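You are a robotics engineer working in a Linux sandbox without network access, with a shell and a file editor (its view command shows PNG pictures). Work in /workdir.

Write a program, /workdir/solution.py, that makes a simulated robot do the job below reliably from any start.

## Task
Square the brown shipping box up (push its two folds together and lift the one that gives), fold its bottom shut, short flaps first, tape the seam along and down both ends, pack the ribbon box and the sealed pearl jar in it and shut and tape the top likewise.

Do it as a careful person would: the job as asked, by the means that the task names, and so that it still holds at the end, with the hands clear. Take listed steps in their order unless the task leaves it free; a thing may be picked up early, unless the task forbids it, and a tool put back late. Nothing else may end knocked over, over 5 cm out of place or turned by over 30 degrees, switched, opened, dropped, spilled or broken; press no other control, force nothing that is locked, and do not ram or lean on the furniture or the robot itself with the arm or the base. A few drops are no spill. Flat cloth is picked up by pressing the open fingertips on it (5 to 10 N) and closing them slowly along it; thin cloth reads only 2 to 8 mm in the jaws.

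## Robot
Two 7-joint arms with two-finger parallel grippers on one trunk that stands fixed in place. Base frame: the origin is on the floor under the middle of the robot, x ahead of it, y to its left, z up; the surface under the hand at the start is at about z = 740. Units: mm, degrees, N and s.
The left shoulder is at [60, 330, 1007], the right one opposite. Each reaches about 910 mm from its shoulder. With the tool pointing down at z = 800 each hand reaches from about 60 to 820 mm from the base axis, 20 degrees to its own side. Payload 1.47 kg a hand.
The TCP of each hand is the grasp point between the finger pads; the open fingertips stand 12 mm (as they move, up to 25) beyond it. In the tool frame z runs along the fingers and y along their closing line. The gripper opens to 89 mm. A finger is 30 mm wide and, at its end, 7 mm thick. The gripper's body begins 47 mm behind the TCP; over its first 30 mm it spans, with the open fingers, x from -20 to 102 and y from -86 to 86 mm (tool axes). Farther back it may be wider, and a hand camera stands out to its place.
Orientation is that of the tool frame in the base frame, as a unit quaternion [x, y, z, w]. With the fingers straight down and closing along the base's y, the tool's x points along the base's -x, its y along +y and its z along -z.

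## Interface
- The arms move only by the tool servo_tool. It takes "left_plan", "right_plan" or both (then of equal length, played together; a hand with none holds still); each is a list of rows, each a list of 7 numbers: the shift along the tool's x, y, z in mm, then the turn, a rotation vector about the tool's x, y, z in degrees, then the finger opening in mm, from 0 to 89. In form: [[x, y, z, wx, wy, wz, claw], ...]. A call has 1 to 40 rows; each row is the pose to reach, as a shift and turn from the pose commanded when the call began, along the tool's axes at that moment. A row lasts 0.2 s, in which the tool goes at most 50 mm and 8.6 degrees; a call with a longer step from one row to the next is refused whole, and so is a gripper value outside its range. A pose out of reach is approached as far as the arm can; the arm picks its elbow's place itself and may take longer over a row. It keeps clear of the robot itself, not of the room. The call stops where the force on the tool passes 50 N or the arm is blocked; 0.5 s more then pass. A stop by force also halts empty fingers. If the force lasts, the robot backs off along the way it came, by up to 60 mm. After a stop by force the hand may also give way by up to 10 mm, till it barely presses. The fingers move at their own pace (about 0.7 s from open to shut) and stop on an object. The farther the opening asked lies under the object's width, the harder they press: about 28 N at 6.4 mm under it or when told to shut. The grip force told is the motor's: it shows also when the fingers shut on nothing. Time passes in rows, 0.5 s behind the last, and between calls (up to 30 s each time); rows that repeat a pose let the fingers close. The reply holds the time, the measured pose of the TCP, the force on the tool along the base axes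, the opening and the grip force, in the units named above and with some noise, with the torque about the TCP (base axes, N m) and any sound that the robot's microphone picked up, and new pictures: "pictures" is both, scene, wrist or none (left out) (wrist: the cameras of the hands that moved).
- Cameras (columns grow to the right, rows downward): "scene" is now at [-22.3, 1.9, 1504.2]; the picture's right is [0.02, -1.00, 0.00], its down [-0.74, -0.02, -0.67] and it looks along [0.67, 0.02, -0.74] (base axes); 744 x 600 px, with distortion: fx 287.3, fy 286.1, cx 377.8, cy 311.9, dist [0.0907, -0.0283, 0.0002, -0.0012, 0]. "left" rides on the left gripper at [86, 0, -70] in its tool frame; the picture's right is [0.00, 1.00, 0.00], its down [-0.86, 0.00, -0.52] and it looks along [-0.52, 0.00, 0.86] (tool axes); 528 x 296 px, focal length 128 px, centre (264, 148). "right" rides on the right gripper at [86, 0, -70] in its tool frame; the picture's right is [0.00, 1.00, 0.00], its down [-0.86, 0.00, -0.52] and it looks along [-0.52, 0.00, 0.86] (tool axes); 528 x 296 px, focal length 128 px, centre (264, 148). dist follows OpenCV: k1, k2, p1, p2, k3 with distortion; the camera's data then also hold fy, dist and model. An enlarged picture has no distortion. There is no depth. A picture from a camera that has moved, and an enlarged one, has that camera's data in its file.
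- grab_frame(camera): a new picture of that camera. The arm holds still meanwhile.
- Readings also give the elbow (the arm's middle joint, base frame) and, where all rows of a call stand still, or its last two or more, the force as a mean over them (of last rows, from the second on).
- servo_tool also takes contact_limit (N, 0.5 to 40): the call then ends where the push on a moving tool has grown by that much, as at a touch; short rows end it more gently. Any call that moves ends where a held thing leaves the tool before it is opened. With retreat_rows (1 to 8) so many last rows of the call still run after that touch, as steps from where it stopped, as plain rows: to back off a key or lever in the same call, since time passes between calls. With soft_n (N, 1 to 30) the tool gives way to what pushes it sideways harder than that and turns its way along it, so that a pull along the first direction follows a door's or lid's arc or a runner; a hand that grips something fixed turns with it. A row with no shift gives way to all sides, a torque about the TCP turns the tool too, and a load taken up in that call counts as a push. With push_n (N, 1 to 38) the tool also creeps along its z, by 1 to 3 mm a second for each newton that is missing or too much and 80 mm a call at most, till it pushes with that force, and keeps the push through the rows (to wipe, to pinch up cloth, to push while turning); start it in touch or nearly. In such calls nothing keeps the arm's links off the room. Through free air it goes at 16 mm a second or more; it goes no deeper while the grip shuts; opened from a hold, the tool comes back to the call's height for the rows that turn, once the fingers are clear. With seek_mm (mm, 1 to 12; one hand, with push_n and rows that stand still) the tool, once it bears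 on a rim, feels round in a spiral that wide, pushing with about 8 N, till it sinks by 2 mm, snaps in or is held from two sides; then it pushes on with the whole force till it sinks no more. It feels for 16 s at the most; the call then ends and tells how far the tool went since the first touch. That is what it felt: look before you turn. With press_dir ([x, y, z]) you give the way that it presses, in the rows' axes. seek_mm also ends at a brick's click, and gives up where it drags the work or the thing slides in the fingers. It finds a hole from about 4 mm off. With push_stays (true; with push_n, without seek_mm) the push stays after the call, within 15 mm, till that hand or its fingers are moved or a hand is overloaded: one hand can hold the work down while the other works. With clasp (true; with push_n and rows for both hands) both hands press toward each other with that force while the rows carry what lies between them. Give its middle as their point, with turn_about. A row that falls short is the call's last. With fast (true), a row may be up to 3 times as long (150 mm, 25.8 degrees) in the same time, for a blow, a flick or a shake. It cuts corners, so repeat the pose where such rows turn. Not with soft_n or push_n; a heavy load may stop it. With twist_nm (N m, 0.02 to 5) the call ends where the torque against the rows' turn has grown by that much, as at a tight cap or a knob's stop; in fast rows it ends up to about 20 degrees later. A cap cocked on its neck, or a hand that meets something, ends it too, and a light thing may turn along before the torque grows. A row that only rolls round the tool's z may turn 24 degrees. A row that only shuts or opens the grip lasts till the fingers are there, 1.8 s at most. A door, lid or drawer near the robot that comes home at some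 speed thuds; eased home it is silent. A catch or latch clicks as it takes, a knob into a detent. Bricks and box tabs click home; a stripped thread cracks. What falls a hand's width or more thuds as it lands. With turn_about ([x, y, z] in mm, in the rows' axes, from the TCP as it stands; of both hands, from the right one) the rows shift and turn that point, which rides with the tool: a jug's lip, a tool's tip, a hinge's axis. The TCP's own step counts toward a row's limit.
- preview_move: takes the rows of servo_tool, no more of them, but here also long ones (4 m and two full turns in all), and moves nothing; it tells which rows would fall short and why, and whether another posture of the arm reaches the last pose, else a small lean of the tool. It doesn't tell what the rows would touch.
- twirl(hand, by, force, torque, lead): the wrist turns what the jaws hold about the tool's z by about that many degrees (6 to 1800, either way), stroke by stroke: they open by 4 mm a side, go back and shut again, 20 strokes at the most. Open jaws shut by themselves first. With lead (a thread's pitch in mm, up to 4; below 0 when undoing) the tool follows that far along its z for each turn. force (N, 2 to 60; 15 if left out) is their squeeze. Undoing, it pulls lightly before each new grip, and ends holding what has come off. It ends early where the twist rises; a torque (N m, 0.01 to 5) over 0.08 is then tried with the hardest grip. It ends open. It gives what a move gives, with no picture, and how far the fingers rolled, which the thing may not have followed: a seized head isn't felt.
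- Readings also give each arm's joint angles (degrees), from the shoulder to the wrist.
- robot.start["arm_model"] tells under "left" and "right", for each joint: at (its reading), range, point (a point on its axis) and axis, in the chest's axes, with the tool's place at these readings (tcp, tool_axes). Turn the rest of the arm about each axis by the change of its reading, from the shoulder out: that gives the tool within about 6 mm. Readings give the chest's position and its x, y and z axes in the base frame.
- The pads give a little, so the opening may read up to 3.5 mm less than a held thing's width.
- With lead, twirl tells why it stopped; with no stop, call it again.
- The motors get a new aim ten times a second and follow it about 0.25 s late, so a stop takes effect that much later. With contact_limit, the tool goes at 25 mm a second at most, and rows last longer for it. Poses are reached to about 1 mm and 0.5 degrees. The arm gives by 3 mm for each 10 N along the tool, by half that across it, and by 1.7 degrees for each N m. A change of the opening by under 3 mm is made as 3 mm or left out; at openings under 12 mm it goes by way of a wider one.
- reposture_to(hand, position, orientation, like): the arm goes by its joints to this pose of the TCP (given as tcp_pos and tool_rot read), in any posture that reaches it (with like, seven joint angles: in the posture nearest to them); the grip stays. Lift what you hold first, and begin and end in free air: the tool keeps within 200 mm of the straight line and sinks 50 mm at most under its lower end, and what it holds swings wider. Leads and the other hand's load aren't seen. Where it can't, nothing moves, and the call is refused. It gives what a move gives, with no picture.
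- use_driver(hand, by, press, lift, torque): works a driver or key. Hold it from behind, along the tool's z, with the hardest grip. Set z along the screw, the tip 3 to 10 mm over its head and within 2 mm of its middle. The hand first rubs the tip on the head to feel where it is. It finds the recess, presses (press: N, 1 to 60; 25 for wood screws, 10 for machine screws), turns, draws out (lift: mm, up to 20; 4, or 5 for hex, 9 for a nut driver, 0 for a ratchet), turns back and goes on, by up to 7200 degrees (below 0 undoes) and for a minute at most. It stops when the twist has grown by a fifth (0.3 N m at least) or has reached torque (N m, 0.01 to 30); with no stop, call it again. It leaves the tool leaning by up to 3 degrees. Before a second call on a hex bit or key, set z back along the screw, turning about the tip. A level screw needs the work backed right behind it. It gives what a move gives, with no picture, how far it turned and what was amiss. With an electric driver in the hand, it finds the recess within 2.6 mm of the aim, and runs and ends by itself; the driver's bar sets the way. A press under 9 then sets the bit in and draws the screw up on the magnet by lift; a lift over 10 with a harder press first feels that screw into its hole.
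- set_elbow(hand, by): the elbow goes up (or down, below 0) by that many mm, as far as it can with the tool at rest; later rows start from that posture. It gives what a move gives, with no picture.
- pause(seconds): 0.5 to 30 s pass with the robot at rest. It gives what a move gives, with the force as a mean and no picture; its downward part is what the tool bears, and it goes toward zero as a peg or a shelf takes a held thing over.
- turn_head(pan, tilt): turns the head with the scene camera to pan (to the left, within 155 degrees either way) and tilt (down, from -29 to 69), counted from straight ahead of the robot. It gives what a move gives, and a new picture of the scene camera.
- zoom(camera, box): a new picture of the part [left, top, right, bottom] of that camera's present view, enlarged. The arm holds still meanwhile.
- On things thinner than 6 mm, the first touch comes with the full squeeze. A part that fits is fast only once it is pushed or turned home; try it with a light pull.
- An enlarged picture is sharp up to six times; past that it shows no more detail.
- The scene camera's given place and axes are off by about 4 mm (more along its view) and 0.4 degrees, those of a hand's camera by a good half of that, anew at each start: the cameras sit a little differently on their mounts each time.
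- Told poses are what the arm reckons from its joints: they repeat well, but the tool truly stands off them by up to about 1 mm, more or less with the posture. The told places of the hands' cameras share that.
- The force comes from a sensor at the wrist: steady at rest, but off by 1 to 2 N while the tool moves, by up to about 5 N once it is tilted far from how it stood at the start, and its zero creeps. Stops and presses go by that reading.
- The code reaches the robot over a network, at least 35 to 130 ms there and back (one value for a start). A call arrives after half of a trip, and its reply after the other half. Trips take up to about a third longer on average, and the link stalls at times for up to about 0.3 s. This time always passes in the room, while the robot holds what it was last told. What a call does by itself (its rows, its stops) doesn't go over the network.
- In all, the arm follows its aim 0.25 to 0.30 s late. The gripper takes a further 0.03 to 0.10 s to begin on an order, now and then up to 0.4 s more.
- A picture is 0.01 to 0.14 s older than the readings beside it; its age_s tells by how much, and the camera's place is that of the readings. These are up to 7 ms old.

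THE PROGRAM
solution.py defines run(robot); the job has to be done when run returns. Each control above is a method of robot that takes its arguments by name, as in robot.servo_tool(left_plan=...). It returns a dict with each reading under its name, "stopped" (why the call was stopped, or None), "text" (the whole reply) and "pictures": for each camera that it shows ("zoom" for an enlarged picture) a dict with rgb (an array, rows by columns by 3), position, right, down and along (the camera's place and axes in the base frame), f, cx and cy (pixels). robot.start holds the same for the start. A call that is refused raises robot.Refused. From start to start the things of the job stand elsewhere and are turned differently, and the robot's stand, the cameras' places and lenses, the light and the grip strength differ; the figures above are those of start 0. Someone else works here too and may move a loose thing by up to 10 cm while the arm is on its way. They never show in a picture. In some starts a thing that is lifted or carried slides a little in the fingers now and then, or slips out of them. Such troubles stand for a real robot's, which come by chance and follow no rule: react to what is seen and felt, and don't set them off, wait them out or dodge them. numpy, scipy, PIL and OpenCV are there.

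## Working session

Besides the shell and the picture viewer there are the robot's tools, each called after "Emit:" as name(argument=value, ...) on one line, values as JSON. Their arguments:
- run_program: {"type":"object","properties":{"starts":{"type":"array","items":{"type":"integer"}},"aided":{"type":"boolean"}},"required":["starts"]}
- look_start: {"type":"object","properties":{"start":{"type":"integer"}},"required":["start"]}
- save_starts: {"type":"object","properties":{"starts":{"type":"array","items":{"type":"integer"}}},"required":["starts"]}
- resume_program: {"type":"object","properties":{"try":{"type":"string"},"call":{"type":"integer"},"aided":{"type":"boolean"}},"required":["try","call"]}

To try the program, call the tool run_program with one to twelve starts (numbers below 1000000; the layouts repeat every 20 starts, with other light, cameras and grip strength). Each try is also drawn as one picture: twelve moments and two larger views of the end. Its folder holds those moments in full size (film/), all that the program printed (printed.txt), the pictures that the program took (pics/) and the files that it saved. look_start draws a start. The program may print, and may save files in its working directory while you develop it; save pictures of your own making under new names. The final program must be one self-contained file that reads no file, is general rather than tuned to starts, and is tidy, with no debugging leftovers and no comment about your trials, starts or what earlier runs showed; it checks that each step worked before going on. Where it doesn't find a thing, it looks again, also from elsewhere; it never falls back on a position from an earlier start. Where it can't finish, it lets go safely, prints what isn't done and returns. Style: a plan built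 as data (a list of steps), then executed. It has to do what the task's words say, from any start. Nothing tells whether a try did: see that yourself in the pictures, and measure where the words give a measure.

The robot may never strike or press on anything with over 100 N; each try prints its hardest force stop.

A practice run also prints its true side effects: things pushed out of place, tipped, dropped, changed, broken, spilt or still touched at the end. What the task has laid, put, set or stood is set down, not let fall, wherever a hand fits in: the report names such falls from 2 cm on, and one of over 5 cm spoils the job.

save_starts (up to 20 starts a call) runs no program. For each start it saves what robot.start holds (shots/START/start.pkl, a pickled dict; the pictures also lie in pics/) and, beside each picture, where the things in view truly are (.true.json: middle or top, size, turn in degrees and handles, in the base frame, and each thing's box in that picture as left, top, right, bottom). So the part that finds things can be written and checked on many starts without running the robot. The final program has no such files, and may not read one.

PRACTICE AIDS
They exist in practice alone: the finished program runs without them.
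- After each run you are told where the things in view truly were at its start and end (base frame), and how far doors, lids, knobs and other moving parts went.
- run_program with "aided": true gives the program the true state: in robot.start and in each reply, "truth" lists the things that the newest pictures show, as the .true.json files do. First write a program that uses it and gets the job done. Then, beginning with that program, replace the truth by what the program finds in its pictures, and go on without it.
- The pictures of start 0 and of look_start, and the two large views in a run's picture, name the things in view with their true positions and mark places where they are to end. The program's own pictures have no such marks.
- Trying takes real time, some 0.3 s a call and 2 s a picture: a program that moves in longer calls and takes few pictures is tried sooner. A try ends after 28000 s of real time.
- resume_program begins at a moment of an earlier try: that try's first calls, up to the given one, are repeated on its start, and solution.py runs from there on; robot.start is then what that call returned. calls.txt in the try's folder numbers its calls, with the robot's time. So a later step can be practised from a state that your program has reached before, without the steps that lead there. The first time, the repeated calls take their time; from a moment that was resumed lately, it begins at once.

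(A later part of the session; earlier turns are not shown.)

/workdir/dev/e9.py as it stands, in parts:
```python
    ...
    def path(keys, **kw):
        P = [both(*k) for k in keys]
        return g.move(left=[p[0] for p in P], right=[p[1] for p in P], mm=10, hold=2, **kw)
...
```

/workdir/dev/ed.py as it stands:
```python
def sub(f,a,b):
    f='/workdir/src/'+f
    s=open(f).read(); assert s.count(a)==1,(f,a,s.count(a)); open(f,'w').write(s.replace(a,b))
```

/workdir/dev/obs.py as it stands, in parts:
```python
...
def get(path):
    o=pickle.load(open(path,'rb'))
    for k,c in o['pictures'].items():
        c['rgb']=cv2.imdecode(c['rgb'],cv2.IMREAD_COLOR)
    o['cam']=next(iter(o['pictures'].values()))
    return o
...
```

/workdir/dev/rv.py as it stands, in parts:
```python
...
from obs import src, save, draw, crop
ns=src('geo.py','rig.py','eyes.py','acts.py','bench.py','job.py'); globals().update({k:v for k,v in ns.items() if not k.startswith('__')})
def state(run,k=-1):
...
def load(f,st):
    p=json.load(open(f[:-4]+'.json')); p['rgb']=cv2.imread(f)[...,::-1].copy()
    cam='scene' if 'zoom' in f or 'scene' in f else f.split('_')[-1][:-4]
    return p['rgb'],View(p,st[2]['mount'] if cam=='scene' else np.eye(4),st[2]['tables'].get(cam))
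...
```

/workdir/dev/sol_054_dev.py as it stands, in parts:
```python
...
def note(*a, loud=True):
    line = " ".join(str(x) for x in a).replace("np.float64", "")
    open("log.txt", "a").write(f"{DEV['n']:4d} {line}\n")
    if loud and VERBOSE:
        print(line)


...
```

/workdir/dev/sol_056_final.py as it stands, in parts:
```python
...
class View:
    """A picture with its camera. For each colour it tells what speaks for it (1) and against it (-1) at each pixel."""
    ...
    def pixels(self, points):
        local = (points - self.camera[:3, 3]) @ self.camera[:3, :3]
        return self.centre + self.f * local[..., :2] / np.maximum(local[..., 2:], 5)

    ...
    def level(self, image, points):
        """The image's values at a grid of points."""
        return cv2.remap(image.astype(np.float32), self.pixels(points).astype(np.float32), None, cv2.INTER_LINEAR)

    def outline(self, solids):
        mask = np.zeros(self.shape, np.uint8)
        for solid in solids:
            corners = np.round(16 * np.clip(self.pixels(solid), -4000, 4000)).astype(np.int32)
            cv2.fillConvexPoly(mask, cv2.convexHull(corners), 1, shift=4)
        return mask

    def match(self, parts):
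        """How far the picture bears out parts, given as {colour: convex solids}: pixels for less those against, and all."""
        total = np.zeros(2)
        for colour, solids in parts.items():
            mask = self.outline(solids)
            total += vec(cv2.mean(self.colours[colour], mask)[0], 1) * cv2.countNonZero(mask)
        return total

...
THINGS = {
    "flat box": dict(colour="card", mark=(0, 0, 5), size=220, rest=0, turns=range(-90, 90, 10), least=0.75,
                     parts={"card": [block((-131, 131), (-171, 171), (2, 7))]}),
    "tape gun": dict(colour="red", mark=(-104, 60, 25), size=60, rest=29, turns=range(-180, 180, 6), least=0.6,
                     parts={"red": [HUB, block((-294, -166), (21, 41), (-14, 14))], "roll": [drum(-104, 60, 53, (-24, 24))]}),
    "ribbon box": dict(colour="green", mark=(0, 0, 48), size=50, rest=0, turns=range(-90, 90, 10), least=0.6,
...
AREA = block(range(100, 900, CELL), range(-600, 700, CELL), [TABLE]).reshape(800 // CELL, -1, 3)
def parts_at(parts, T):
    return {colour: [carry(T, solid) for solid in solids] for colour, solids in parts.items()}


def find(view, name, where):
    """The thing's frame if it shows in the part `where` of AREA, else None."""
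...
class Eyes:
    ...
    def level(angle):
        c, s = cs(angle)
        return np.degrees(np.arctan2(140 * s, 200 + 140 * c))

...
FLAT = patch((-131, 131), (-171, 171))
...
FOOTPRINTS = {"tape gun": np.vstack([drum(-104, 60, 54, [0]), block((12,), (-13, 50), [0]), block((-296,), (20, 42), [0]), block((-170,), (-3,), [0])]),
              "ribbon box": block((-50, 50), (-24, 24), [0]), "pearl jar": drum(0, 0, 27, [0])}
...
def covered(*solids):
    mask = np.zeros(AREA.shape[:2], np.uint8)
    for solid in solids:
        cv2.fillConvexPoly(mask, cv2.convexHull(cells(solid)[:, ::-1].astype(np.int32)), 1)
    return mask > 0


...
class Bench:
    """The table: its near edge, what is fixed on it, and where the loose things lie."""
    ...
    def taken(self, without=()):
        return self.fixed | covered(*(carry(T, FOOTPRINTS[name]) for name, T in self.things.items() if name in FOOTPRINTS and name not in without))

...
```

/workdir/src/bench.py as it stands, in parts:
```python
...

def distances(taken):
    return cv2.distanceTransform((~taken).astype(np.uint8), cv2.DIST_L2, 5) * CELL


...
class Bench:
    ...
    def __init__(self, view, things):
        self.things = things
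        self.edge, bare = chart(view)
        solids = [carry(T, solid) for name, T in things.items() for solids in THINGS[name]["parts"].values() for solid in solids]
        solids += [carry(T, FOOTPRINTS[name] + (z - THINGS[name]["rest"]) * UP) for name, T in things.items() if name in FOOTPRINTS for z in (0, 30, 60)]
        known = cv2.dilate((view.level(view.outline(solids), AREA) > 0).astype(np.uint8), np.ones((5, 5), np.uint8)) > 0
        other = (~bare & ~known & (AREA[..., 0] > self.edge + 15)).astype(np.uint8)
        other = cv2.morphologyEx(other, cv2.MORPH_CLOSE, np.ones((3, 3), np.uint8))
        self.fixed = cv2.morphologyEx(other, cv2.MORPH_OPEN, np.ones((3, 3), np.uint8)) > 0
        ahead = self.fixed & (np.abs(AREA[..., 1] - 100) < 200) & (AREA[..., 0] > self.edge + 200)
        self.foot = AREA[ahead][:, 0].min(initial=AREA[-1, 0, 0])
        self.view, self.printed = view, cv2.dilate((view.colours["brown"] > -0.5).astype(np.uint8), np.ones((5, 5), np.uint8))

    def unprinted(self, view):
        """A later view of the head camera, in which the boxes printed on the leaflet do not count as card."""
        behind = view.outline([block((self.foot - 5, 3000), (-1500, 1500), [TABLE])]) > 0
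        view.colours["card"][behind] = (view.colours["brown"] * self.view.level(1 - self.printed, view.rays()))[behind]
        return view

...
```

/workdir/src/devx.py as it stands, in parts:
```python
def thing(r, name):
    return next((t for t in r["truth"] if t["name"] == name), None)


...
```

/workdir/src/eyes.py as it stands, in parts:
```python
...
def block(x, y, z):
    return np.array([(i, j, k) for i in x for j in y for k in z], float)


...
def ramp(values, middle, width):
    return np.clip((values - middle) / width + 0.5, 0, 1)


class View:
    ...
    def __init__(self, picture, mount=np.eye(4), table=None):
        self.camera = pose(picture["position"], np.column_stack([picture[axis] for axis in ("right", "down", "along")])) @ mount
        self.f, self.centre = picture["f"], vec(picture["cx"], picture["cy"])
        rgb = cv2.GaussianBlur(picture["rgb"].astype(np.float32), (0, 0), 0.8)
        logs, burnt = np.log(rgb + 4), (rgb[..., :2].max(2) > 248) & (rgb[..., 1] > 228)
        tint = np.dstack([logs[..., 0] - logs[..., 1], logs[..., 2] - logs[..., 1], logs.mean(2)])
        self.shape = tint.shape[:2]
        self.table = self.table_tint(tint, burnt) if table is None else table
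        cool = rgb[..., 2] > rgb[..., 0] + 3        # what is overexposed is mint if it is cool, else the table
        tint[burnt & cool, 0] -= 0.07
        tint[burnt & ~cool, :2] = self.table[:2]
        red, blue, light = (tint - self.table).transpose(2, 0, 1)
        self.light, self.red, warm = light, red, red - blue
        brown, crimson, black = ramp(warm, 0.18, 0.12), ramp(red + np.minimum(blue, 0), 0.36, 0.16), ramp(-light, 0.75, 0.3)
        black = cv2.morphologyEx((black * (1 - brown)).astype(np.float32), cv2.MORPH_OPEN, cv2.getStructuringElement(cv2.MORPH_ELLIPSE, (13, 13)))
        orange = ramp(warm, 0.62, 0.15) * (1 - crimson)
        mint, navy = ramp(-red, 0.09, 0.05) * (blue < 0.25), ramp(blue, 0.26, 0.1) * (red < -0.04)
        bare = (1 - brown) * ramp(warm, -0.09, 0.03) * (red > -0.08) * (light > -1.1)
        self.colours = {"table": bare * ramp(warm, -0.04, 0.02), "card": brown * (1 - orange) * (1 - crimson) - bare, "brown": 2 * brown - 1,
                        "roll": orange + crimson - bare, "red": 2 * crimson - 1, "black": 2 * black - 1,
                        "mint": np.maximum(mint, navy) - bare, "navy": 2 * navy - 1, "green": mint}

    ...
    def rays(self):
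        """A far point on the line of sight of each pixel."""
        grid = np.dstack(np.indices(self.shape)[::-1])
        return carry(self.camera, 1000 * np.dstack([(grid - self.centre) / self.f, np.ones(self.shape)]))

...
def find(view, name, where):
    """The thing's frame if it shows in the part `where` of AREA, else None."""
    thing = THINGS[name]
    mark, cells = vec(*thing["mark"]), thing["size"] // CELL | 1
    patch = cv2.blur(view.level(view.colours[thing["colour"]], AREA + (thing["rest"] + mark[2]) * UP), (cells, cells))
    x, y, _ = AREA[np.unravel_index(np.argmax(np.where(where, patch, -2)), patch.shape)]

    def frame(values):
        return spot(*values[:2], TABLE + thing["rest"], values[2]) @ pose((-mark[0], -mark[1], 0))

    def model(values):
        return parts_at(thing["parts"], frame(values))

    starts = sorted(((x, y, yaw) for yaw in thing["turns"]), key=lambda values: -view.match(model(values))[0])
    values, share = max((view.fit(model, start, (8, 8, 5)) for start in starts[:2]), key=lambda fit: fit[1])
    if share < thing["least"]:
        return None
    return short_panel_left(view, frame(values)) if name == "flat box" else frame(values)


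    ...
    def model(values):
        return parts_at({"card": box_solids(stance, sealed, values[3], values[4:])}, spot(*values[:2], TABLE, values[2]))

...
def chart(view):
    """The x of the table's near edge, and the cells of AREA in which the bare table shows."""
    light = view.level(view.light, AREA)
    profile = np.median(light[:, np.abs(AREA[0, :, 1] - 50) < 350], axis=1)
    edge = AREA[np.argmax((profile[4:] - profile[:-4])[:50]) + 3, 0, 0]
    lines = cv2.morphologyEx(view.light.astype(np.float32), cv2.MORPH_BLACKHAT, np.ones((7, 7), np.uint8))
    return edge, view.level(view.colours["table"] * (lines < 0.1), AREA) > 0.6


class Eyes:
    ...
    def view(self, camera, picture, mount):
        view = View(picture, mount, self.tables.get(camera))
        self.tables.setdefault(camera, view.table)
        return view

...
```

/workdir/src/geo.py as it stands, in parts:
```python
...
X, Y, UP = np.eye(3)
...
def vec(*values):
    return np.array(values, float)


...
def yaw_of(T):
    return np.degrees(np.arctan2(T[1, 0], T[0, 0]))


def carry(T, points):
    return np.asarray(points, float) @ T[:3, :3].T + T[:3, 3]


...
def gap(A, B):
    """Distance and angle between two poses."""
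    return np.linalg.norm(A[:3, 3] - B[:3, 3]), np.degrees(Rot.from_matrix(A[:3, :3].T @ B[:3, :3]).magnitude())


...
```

View /workdir/pics/plan102_both.png

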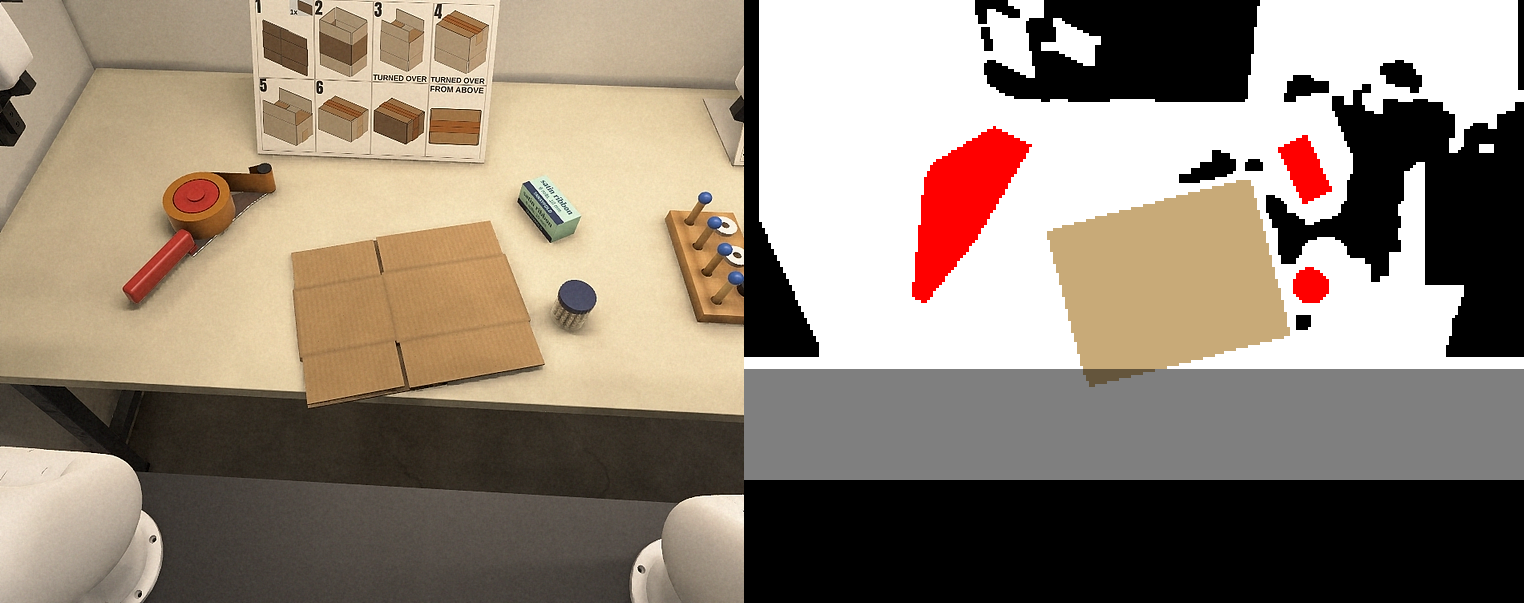

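```bash
cd /workdir; cat > dev/ch.py <<'EOF'
"""First wide views of all runs, with the things found in them."""
from rv import *
import os,re
def views():
    seen={}
    for d in sorted(glob.glob('/workdir/runs/0*_start*')):
        n=int(re.search(r'start(\d+)',d)[1]); r=int(os.path.basename(d)[:3])
        z=sorted(glob.glob(d+'/pics/*_zoom.png'))
        if r>=46 and z and int(os.path.basename(z[0])[:3])<9 and r not in (50,52,53,55): seen[n]=z[0]
    for n,f in sorted(seen.items()):
        p=json.load(open(f[:-4]+'.json')); p['rgb']=cv2.imread(f)[...,::-1].copy()
        yield n,p
def things(n,v):
    c=f'/tmp/things_{n}.pkl'
    if not os.path.exists(c): pickle.dump({k:find(v,k,AREA[...,0]>200) for k in THINGS},open(c,'wb'))
    return pickle.load(open(c,'rb'))
EOF
cat > /tmp/p2.py <<'EOF'
from ch import *
rows=[];ims={}
for n,p in views():
    v=View(p); th=things(n,v)
    if any(T is None for T in th.values()): print(n,'missing'); continue
    b=Bench(v,th)
    free=(AREA[...,0]>b.edge+20)&(AREA[...,0]<660)&(AREA[...,1]>-330)&(AREA[...,1]<520)
    rgb=cv2.GaussianBlur(p['rgb'].astype(np.float32),(0,0),2.5); L=np.log(rgb+4); warm=(L[...,0]-L[...,2])-(v.table[0]-v.table[1])
    w=v.level(warm,AREA); ok=free&~covered(*(carry(T,1.35*FOOTPRINTS.get(k,FLAT)) for k,T in th.items()))&(AREA[...,0]<560)
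    rows.append((n%20,n,int(b.edge),int(b.foot),int((b.fixed&free).sum()),round(float(np.percentile(w[ok],5)),3)))
    img=np.zeros(AREA.shape[:2]+(3,),np.uint8)+255; img[b.taken()]=(0,0,255); img[b.fixed]=0
for k in range(20): print(k,' | '.join(' '.join(map(str,r[1:])) for r in rows if r[0]==k))
EOF
time dev/py /tmp/p2.py
```

```text
103 missing
0 20 275 720 0 -0.01 | 100 280 735 0 -0.012
1 1 230 590 987 -0.025 | 21 230 585 1077 -0.009 | 41 245 600 812 -0.008 | 61 230 585 1087 -0.019 | 101 225 585 1094 -0.008
2 2 280 725 0 -0.012 | 22 275 725 0 -0.012 | 102 285 595 530 -0.054
3 3 275 690 0 -0.278 | 23 280 700 0 -0.232
4 4 330 805 0 -0.015 | 24 330 795 0 -0.017 | 104 330 800 0 -0.013
5 5 275 695 0 -0.041 | 25 280 700 0 -0.031 | 105 275 695 0 -0.008
6 6 220 680 0 -0.012 | 26 230 690 0 -0.01 | 106 240 710 0 -0.009
7 7 230 695 0 -0.011 | 27 235 705 0 -0.021 | 47 235 700 0 -0.064 | 107 225 680 0 -0.014
8 8 325 790 0 -0.009 | 28 325 795 0 -0.025 | 108 325 790 0 -0.008
9 9 285 710 0 -0.029 | 29 275 700 0 -0.007 | 109 280 705 0 -0.008
10 10 275 665 0 -0.01 | 30 285 670 0 -0.019
11 11 230 675 0 -0.012 | 31 225 680 0 -0.012 | 111 235 700 0 -0.011
12 12 225 675 0 -0.013 | 32 230 680 0 -0.062 | 112 240 690 0 -0.012
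13 13 275 650 42 -0.007 | 33 275 645 76 -0.011
14 14 185 640 221 -0.016 | 34 190 640 297 -0.016
15 15 190 610 767 -0.015 | 35 195 615 768 -0.015 | 55 190 605 854 -0.015 | 75 185 600 934 -0.013
16 16 230 585 1015 -0.013 | 36 230 590 1003 -0.011 | 56 235 595 909 -0.012
17 17 195 670 0 -0.019 | 37 195 665 0 -0.015 | 57 190 655 60 -0.02
18 18 190 635 204 -0.04 | 38 195 640 133 -0.013 | 58 185 630 266 -0.015
19 19 275 715 0 -0.04 | 39 280 720 0 -0.009
real	0m18.819s
user	0m18.659s
sys	0m0.199s
```

```bash
cd /workdir; cat > /tmp/p3.py <<'EOF'
from ch import *
rows=[];ims=[]
K=lambda n:np.ones((n,n),np.uint8)
for n,p in views():
    v=View(p); th=things(n,v)
    if any(T is None for T in th.values()): print(n,'missing',[k for k,T in th.items() if T is None]); th={k:T for k,T in th.items() if T is not None}
    b=Bench(v,th)
    solids = [carry(T, solid) for name, T in th.items() for solids in THINGS[name]["parts"].values() for solid in solids]
    solids += [carry(T, FOOTPRINTS[name] + (z - THINGS[name]["rest"]) * UP) for name, T in th.items() if name in FOOTPRINTS for z in (0, 30, 60)]
    known = cv2.dilate((v.level(v.outline(solids), AREA) > 0).astype(np.uint8), K(5)) > 0
    bare=(v.colours['brown']*-0.5+0.5)
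    rgb=cv2.GaussianBlur(p['rgb'].astype(np.float32),(0,0),0.8)
    # bare, recovered from the colour maps
    bare=np.maximum(v.colours['green'],v.colours['navy']/2+.5)-v.colours['mint']
    lines = cv2.morphologyEx(v.light.astype(np.float32), cv2.MORPH_BLACKHAT, K(7))
    res=[]
    free=(AREA[...,0]>b.edge+20)&(AREA[...,1]>-330)&(AREA[...,1]<520)
    out=[b.fixed]
    for thr,c in ((0.1,5),(0.1,7),(0.07,7)):
        other=((v.level(bare*(lines<thr),AREA)<=0.6)&~known&(AREA[...,0]>b.edge+15)).astype(np.uint8)
        f=cv2.morphologyEx(cv2.morphologyEx(other,cv2.MORPH_CLOSE,K(c)),cv2.MORPH_OPEN,K(3))>0
        out.append(f)
    for f in out:
        ahead=f&(np.abs(AREA[...,1]-100)<200)&(AREA[...,0]>b.edge+200)
        foot=AREA[ahead][:,0].min(initial=895)
        res.append(f"{int(foot)}/{int((f&free&(AREA[...,0]<foot-10)).sum())}")
    rows.append((n%20,n,' '.join(res)))
    if n in (102,47,32,5,19,16): ims.append(np.hstack([np.pad(255-255*f[::-1,::-1][:130].astype(np.uint8),2,constant_values=128) for f in out]))
for k in range(20): print(k,' | '.join(f"{r[1]}: {r[2]}" for r in rows if r[0]==k))
cv2.imwrite('/workdir/pics/chart_var.png',np.vstack(ims))
EOF
dev/py /tmp/p3.py
```

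```text
103 missing ['ribbon box']
0 20: 720/0 720/0 720/0 720/0 | 100: 735/0 735/0 735/0 730/0
1 1: 590/0 590/0 590/0 590/0 | 21: 585/0 585/0 585/0 585/0 | 41: 600/0 600/0 600/0 600/0 | 61: 585/0 585/0 585/0 585/0 | 101: 585/0 585/0 585/0 585/0
2 2: 725/0 725/0 725/0 725/0 | 22: 725/0 725/0 725/0 720/0 | 102: 595/395 730/0 730/0 730/0
3 3: 690/0 690/0 690/0 690/0 | 23: 700/0 700/0 700/0 700/0 | 103: 690/373 690/360 690/360 690/360
4 4: 805/0 805/0 805/0 805/0 | 24: 795/0 795/0 795/0 790/0 | 104: 800/0 800/0 800/0 800/0
5 5: 695/0 695/0 695/0 695/0 | 25: 700/0 700/0 700/0 695/0 | 105: 695/0 695/0 695/0 695/0
6 6: 680/0 680/0 680/0 680/0 | 26: 690/0 690/0 690/0 690/0 | 106: 710/0 710/0 710/0 705/0
7 7: 695/0 695/0 695/0 690/0 | 27: 705/0 705/0 705/0 700/0 | 47: 700/0 700/0 700/0 700/0 | 107: 680/0 680/0 680/0 675/0
8 8: 790/0 790/0 790/0 790/0 | 28: 795/0 795/0 795/0 790/0 | 108: 790/0 790/0 790/0 790/0
9 9: 710/0 710/0 710/0 710/0 | 29: 700/0 700/0 700/0 700/0 | 109: 705/0 705/0 705/0 705/0
10 10: 665/0 665/0 665/0 665/0 | 30: 670/0 670/0 670/0 670/0
11 11: 675/0 675/0 675/0 675/0 | 31: 680/0 680/0 680/0 675/0 | 111: 700/0 700/0 700/0 695/0
12 12: 675/0 675/0 675/0 675/0 | 32: 680/0 680/0 680/0 680/0 | 112: 690/0 695/0 695/0 690/0
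13 13: 650/0 650/0 650/0 650/0 | 33: 645/0 645/0 645/0 640/0
14 14: 640/0 645/0 645/0 640/0 | 34: 640/0 640/0 635/0 635/0
15 15: 610/0 610/0 610/0 610/0 | 35: 615/0 615/0 610/0 610/0 | 55: 605/0 610/0 605/0 605/0 | 75: 600/0 600/0 600/0 595/0
16 16: 585/0 585/0 585/0 585/0 | 36: 590/0 585/0 585/0 585/0 | 56: 595/0 600/0 600/0 595/0
17 17: 670/0 670/0 665/0 665/0 | 37: 665/0 665/0 665/0 665/0 | 57: 655/0 655/0 655/0 655/0
18 18: 635/0 635/0 635/0 630/0 | 38: 640/0 640/0 640/0 640/0 | 58: 630/0 630/0 630/0 625/0
19 19: 715/0 715/0 715/0 710/0 | 39: 720/0 720/0 720/0 720/0
```

View /workdir/pics/chart_var.png

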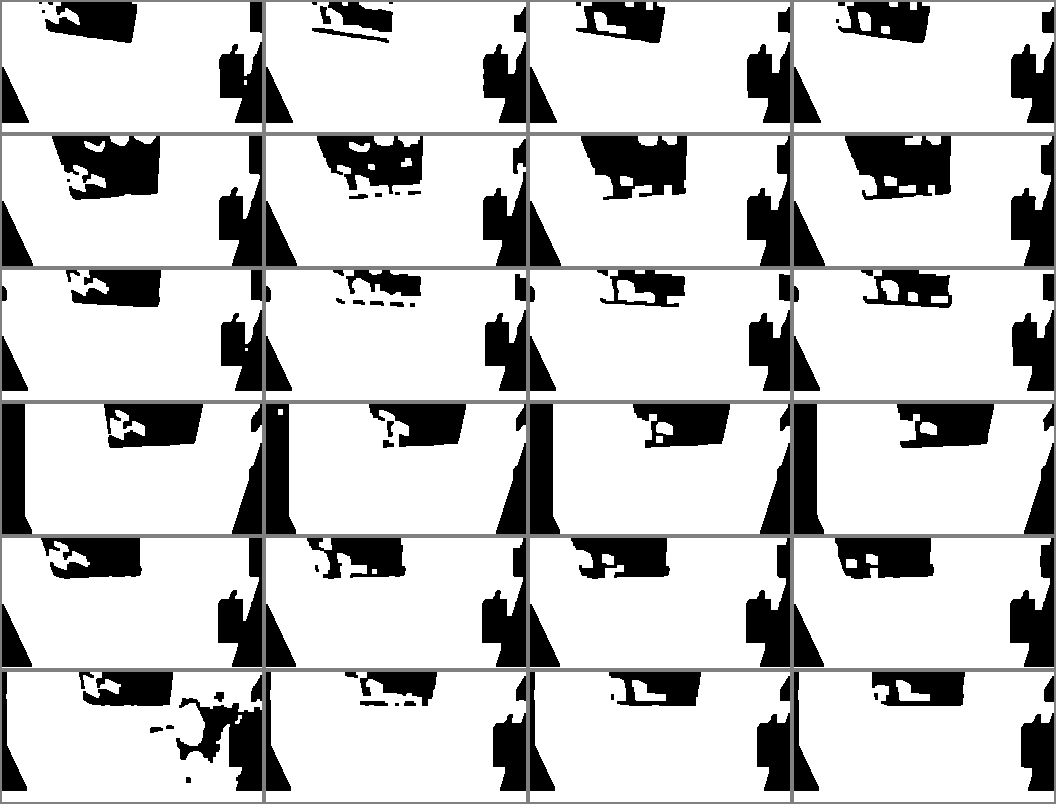

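```bash
cd /workdir; cat > /tmp/e3.py <<'EOF'
from ed import sub
sub("eyes.py", '''self.colours = {"table": bare * ramp(warm, -0.04, 0.02), "card":''', '''self.colours = {"table": bare, "pale": ramp(-warm, 0.04, 0.02), "card":''')
sub("bench.py", '''        self.edge, bare = chart(view)
''', '''        self.edge, bare, pale = chart(view)
''')
sub("bench.py", '''        known = cv2.dilate((view.level(view.outline(solids), AREA) > 0).astype(np.uint8), np.ones((5, 5), np.uint8)) > 0
        other = (~bare & ~known & (AREA[..., 0] > self.edge + 15)).astype(np.uint8)
        other = cv2.morphologyEx(other, cv2.MORPH_CLOSE, np.ones((3, 3), np.uint8))
        self.fixed = cv2.morphologyEx(other, cv2.MORPH_OPEN, np.ones((3, 3), np.uint8)) > 0
''', '''        known = morph(view.level(view.outline(solids), AREA) > 0, cv2.MORPH_DILATE, 5)
        other = ~bare & ~known & (AREA[..., 0] > self.edge + 15)
        other |= pale & morph(other, cv2.MORPH_CLOSE, 11)       # white paper among print; elsewhere it is a sheen on the table
        self.fixed = morph(morph(other, cv2.MORPH_CLOSE, 3), cv2.MORPH_OPEN, 3)
''')
sub("bench.py", '''self.view, self.printed = view, cv2.dilate((view.colours["brown"] > -0.5).astype(np.uint8), np.ones((5, 5), np.uint8))''',
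 '''self.view, self.printed = view, morph(view.colours["brown"] > -0.5, cv2.MORPH_DILATE, 5)''')
sub("bench.py", '''self.view.level(1 - self.printed, view.rays())''', '''self.view.level(~self.printed, view.rays())''')
sub("bench.py", '''def distances(taken):''', '''def morph(mask, operation, size):
    return cv2.morphologyEx(mask.astype(np.uint8), operation, np.ones((size, size), np.uint8)) > 0


def distances(taken):''')
sub("eyes.py", '''    """The x of the table's near edge, and the cells of AREA in which the bare table shows."""''', '''    """The x of the table's near edge, the cells of AREA that look like the bare table, and those that are paler."""''')
sub("eyes.py", '''    return edge, view.level(view.colours["table"] * (lines < 0.1), AREA) > 0.6''', '''    return edge, view.level(view.colours["table"] * (lines < 0.08), AREA) > 0.6, view.level(view.colours["pale"], AREA) > 0.4''')
EOF
dev/py /tmp/e3.py; cat > /tmp/p4.py <<'EOF'
from ch import *
rows=[];ims=[]
for n,p in views():
    v=View(p); th={k:T for k,T in things(n,v).items() if T is not None}
    b=Bench(v,th); f=b.fixed
    free=(AREA[...,0]>b.edge+20)&(AREA[...,1]>-330)&(AREA[...,1]<520)
    rows.append((n%20,n,f"{int(b.foot)}/{int((f&free&(AREA[...,0]<b.foot-10)).sum())}"))
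    ims.append(np.pad(255-255*f[::-1,::-1][:130].astype(np.uint8),2,constant_values=128))
for k in range(20): print(k,' | '.join(f"{r[1]}: {r[2]}" for r in rows if r[0]==k))
ims+=[ims[0]*0]*(-len(ims)%6)
cv2.imwrite('/workdir/pics/chart_var.png',np.vstack([np.hstack(ims[i:i+6]) for i in range(0,len(ims),6)]))
EOF
dev/py /tmp/p4.py; ls runs/056_start103/pics | grep png | head -14 | tr '\n' ' '
```

```text
0 20: 720/0 | 100: 730/0
1 1: 590/0 | 21: 585/0 | 41: 600/0 | 61: 585/0 | 101: 585/0
2 2: 725/0 | 22: 725/0 | 102: 730/0
3 3: 690/0 | 23: 700/0 | 103: 690/360
4 4: 805/0 | 24: 795/0 | 104: 800/0
5 5: 695/0 | 25: 700/0 | 105: 695/0
6 6: 680/0 | 26: 690/0 | 106: 705/0
7 7: 695/0 | 27: 705/0 | 47: 700/0 | 107: 680/0
8 8: 790/0 | 28: 790/0 | 108: 790/0
9 9: 710/0 | 29: 700/0 | 109: 705/0
10 10: 665/0 | 30: 670/0
11 11: 675/0 | 31: 675/0 | 111: 695/0
12 12: 675/0 | 32: 680/0 | 112: 690/0
13 13: 650/0 | 33: 640/0
14 14: 640/0 | 34: 635/0
15 15: 610/0 | 35: 610/0 | 55: 605/0 | 75: 600/0
16 16: 585/0 | 36: 585/0 | 56: 595/0
17 17: 665/0 | 37: 665/0 | 57: 655/0
18 18: 630/0 | 38: 640/0 | 58: 630/0
19 19: 710/0 | 39: 720/0
000_left.png 000_right.png 000_scene.png 006_scene.png 007_zoom.png 012_zoom.png 015_zoom.png 019_zoom.png 020_zoom.png 021_left.png 023_right.png 026_right.png 040_zoom.png 045_zoom.png 
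```

View /workdir/pics/chart_var.png

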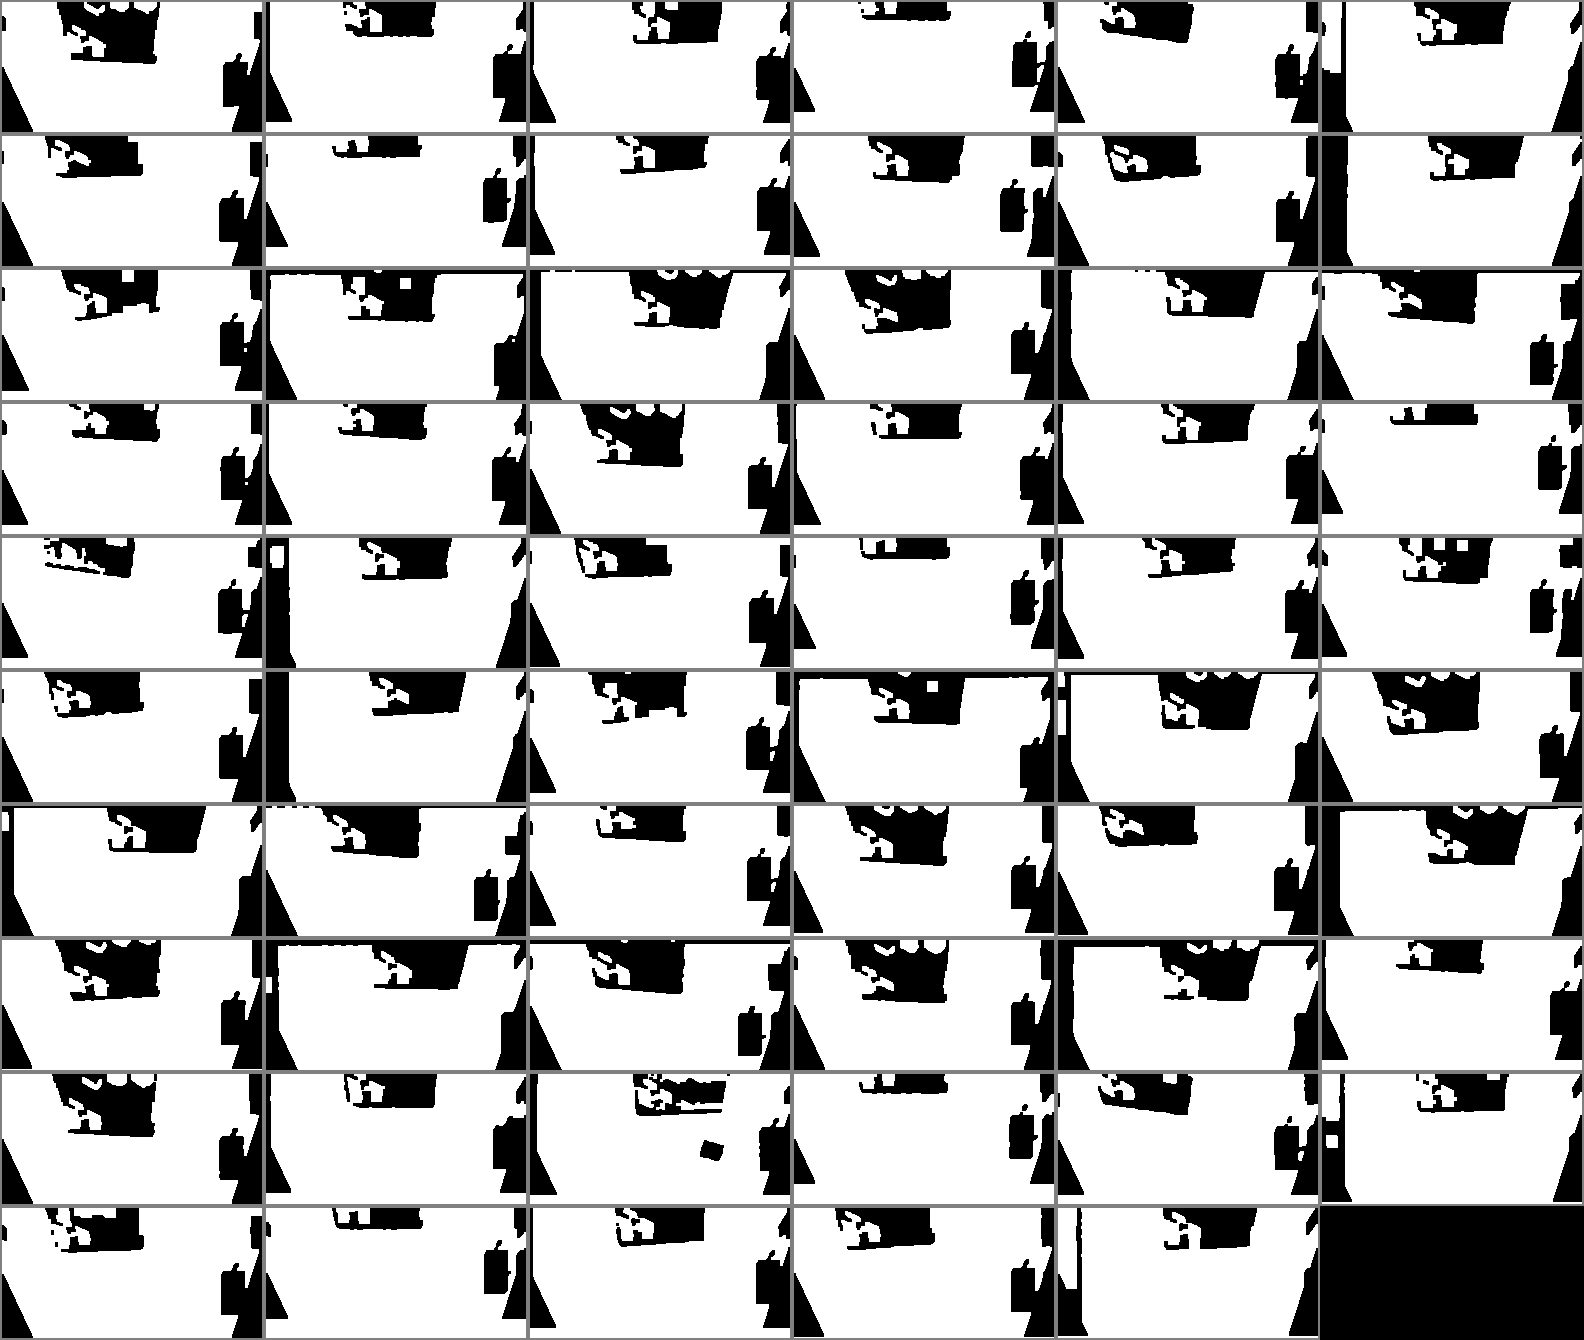

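View /workdir/runs/056_start103/pics/006_zoom.png

```text
The path /workdir/runs/056_start103/pics/006_zoom.png does not exist. Please provide a valid path.
```

```bash
cd /workdir; cat > /tmp/p5.py <<'EOF'
from ch import *
ims=[]
sh=[]
for n,p in views():
    v=View(p); old={k:t['least'] for k,t in THINGS.items()}
    T=things(n,v)
    s={}
    for k in THINGS:
        if T[k] is not None:
            a,A=v.match(parts_at(THINGS[k]['parts'],T[k])); s[k]=round(a/A,2)
    sh.append((n,s))
    if n==103:
        c=v.pixels(vec(504,-194,764)).astype(int); sl=np.s_[c[1]-50:c[1]+50,c[0]-60:c[0]+60]
        g=lambda m: cv2.cvtColor(np.uint8((m[sl]+1)*127),cv2.COLOR_GRAY2BGR)
        cv2.imwrite('/workdir/pics/rib103.png',np.hstack([p['rgb'][...,::-1][:400],cv2.resize(np.hstack([p['rgb'][...,::-1][sl],g(v.colours['mint'])]),None,fx=4,fy=4,interpolation=0)]))
        print(v.table, p['rgb'][c[1]-12:c[1]+12:4,c[0]-8])
        THINGS['ribbon box']['least']=-1; W=find(v,'ribbon box',AREA[...,0]>200); print(W[:3,3],yaw_of(W),v.match(parts_at(THINGS['ribbon box']['parts'],W)))
        THINGS['ribbon box']['least']=.6
for k in THINGS: print(k,sorted((s[k],n) for n,s in sh if k in s)[:6])
EOF
dev/py /tmp/p5.py | sed 's/np.float64//g'
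```

```text
[ 0.05195934 -0.14376174  5.2656984 ] [[253 255 255]
 [ 75 102 110]
 [243 255 255]
 [ 68  82 114]
 [106 128 131]
 [159 183 162]]
[ 483.00655274 -200.67507341  740.        ] -63.83602348414126 [1828.81295958 3117.        ]
flat box [((0.91), 33), ((0.92), 24), ((0.92), 26), ((0.92), 30), ((0.92), 75), ((0.93), 11)]
tape gun [((0.87), 75), ((0.88), 12), ((0.88), 33), ((0.88), 55), ((0.89), 9), ((0.89), 19)]
ribbon box [((0.83), 12), ((0.83), 33), ((0.84), 5), ((0.84), 108), ((0.84), 112), ((0.85), 9)]
pearl jar [((0.53), 18), ((0.58), 58), ((0.68), 38), ((0.68), 102), ((0.72), 7), ((0.73), 25)]
```

View /workdir/pics/rib103.png

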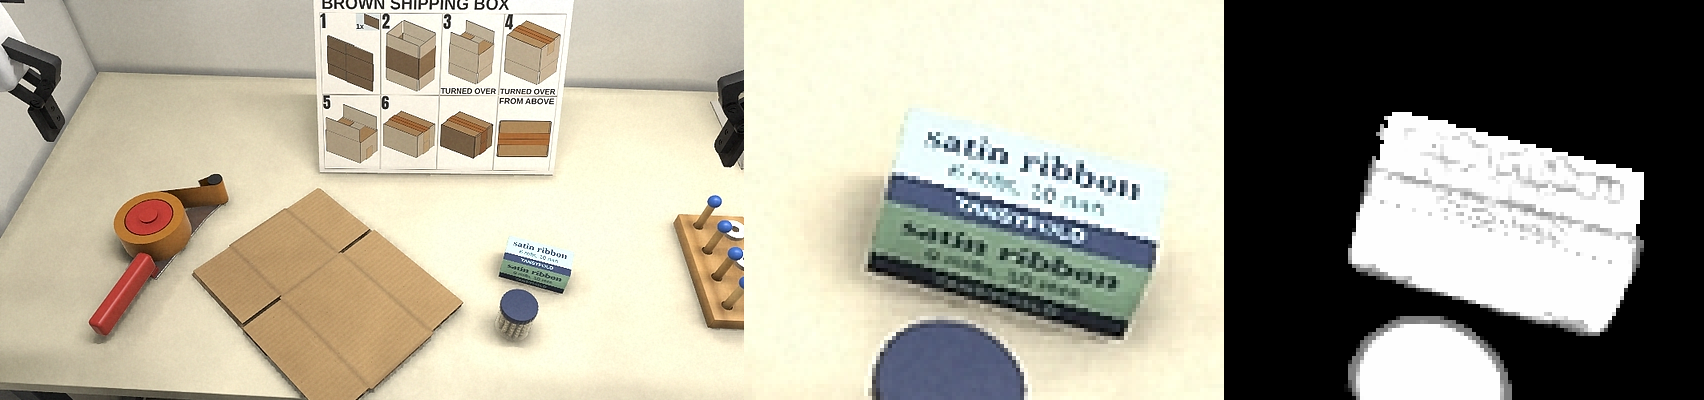

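```bash
cd /workdir; cat > /tmp/e4.py <<'EOF'
from ed import sub
sub("eyes.py", '''    starts = sorted(((x, y, yaw) for yaw in thing["turns"]), key=lambda values: -view.match(model(values))[0])
''', '''    starts = sorted(block(x + vec(-20, 0, 20), y + vec(-20, 0, 20), thing["turns"]), key=lambda values: -view.match(model(values))[0])
''')
EOF
dev/py /tmp/e4.py; cat > /tmp/p6.py <<'EOF'
from ch import *
import time
worst={k:[] for k in THINGS}; t0=time.process_time(); c=0
for n,p in views():
    v=View(p); T=things(n,v); c+=1
    for k in THINGS:
        W=find(v,k,AREA[...,0]>200)
        if W is None or T[k] is None: print(n,k,W is not None and (W[:3,3],yaw_of(W))); continue
        d,a=gap(W,T[k]); worst[k].append((round(float(d),1),round(float(min(a,180-a) if k=='ribbon box' else a*(k!='pearl jar')),1),n))
for k in THINGS: print(k,sorted(worst[k])[-3:],sorted(worst[k],key=lambda r:r[1])[-3:])
print((time.process_time()-t0)/c)
EOF
dev/py /tmp/p6.py; ls runs/056_start100/film; ls runs/056_start100/pics | grep zoom.png | tail -4
```

```text
103 ribbon box (array([ 496.67505232, -203.34981059,  740.        ]), np.float64(73.13737346804099))
flat box [(1.7, 0.1, 8), (1.7, 0.1, 104), (1.8, 0.1, 26)] [(0.5, 0.3, 58), (0.3, 0.4, 4), (0.6, 0.4, 57)]
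tape gun [(0.0, 0.0, 109), (0.0, 0.0, 111), (0.0, 0.0, 112)] [(0.0, 0.0, 109), (0.0, 0.0, 111), (0.0, 0.0, 112)]
ribbon box [(1.5, 1.1, 61), (1.5, 3.3, 39), (1.9, 0.3, 57)] [(0.6, 1.5, 12), (0.9, 2.3, 8), (1.5, 3.3, 39)]
pearl jar [(1.4, 0.0, 105), (1.5, 0.0, 112), (1.8, 0.0, 102)] [(0.0, 0.0, 109), (0.0, 0.0, 111), (1.5, 0.0, 112)]
0.5404143875254237
00_0s.png
01_32s.png
02_56s.png
03_98s.png
04_129s.png
05_192s.png
06_243s.png
07_338s.png
08_428s.png
09_605s.png
10_709s.png
11_812s.png
383_zoom.png
406_zoom.png
494_zoom.png
495_zoom.png
```

```bash
cd /workdir; cat > dev/ends.py <<'EOF'
import sys,glob,cv2,numpy as np
ims=[]
for d in sorted(glob.glob(f'/workdir/runs/{sys.argv[1]}_start*')):
    z=sorted(glob.glob(d+'/pics/*_zoom.png')); r=sorted(glob.glob(d+'/pics/*_right.png'))
    a=cv2.resize(cv2.imread(z[-1]),(300,243)); b=cv2.imread(r[-1])[40:230,147:381]; b=cv2.resize(b,(300,243))
    cv2.putText(a,d.split('start')[-1],(4,22),0,0.8,(0,0,255),2); ims.append(np.vstack([a,b]))
ims+=[ims[0]*0]*(-len(ims)%6)
cv2.imwrite('/workdir/pics/ends.png',np.vstack([np.hstack(ims[i:i+6]) for i in range(0,len(ims),6)]))
EOF
python3 dev/ends.py 056
```

```text
(no output)
```

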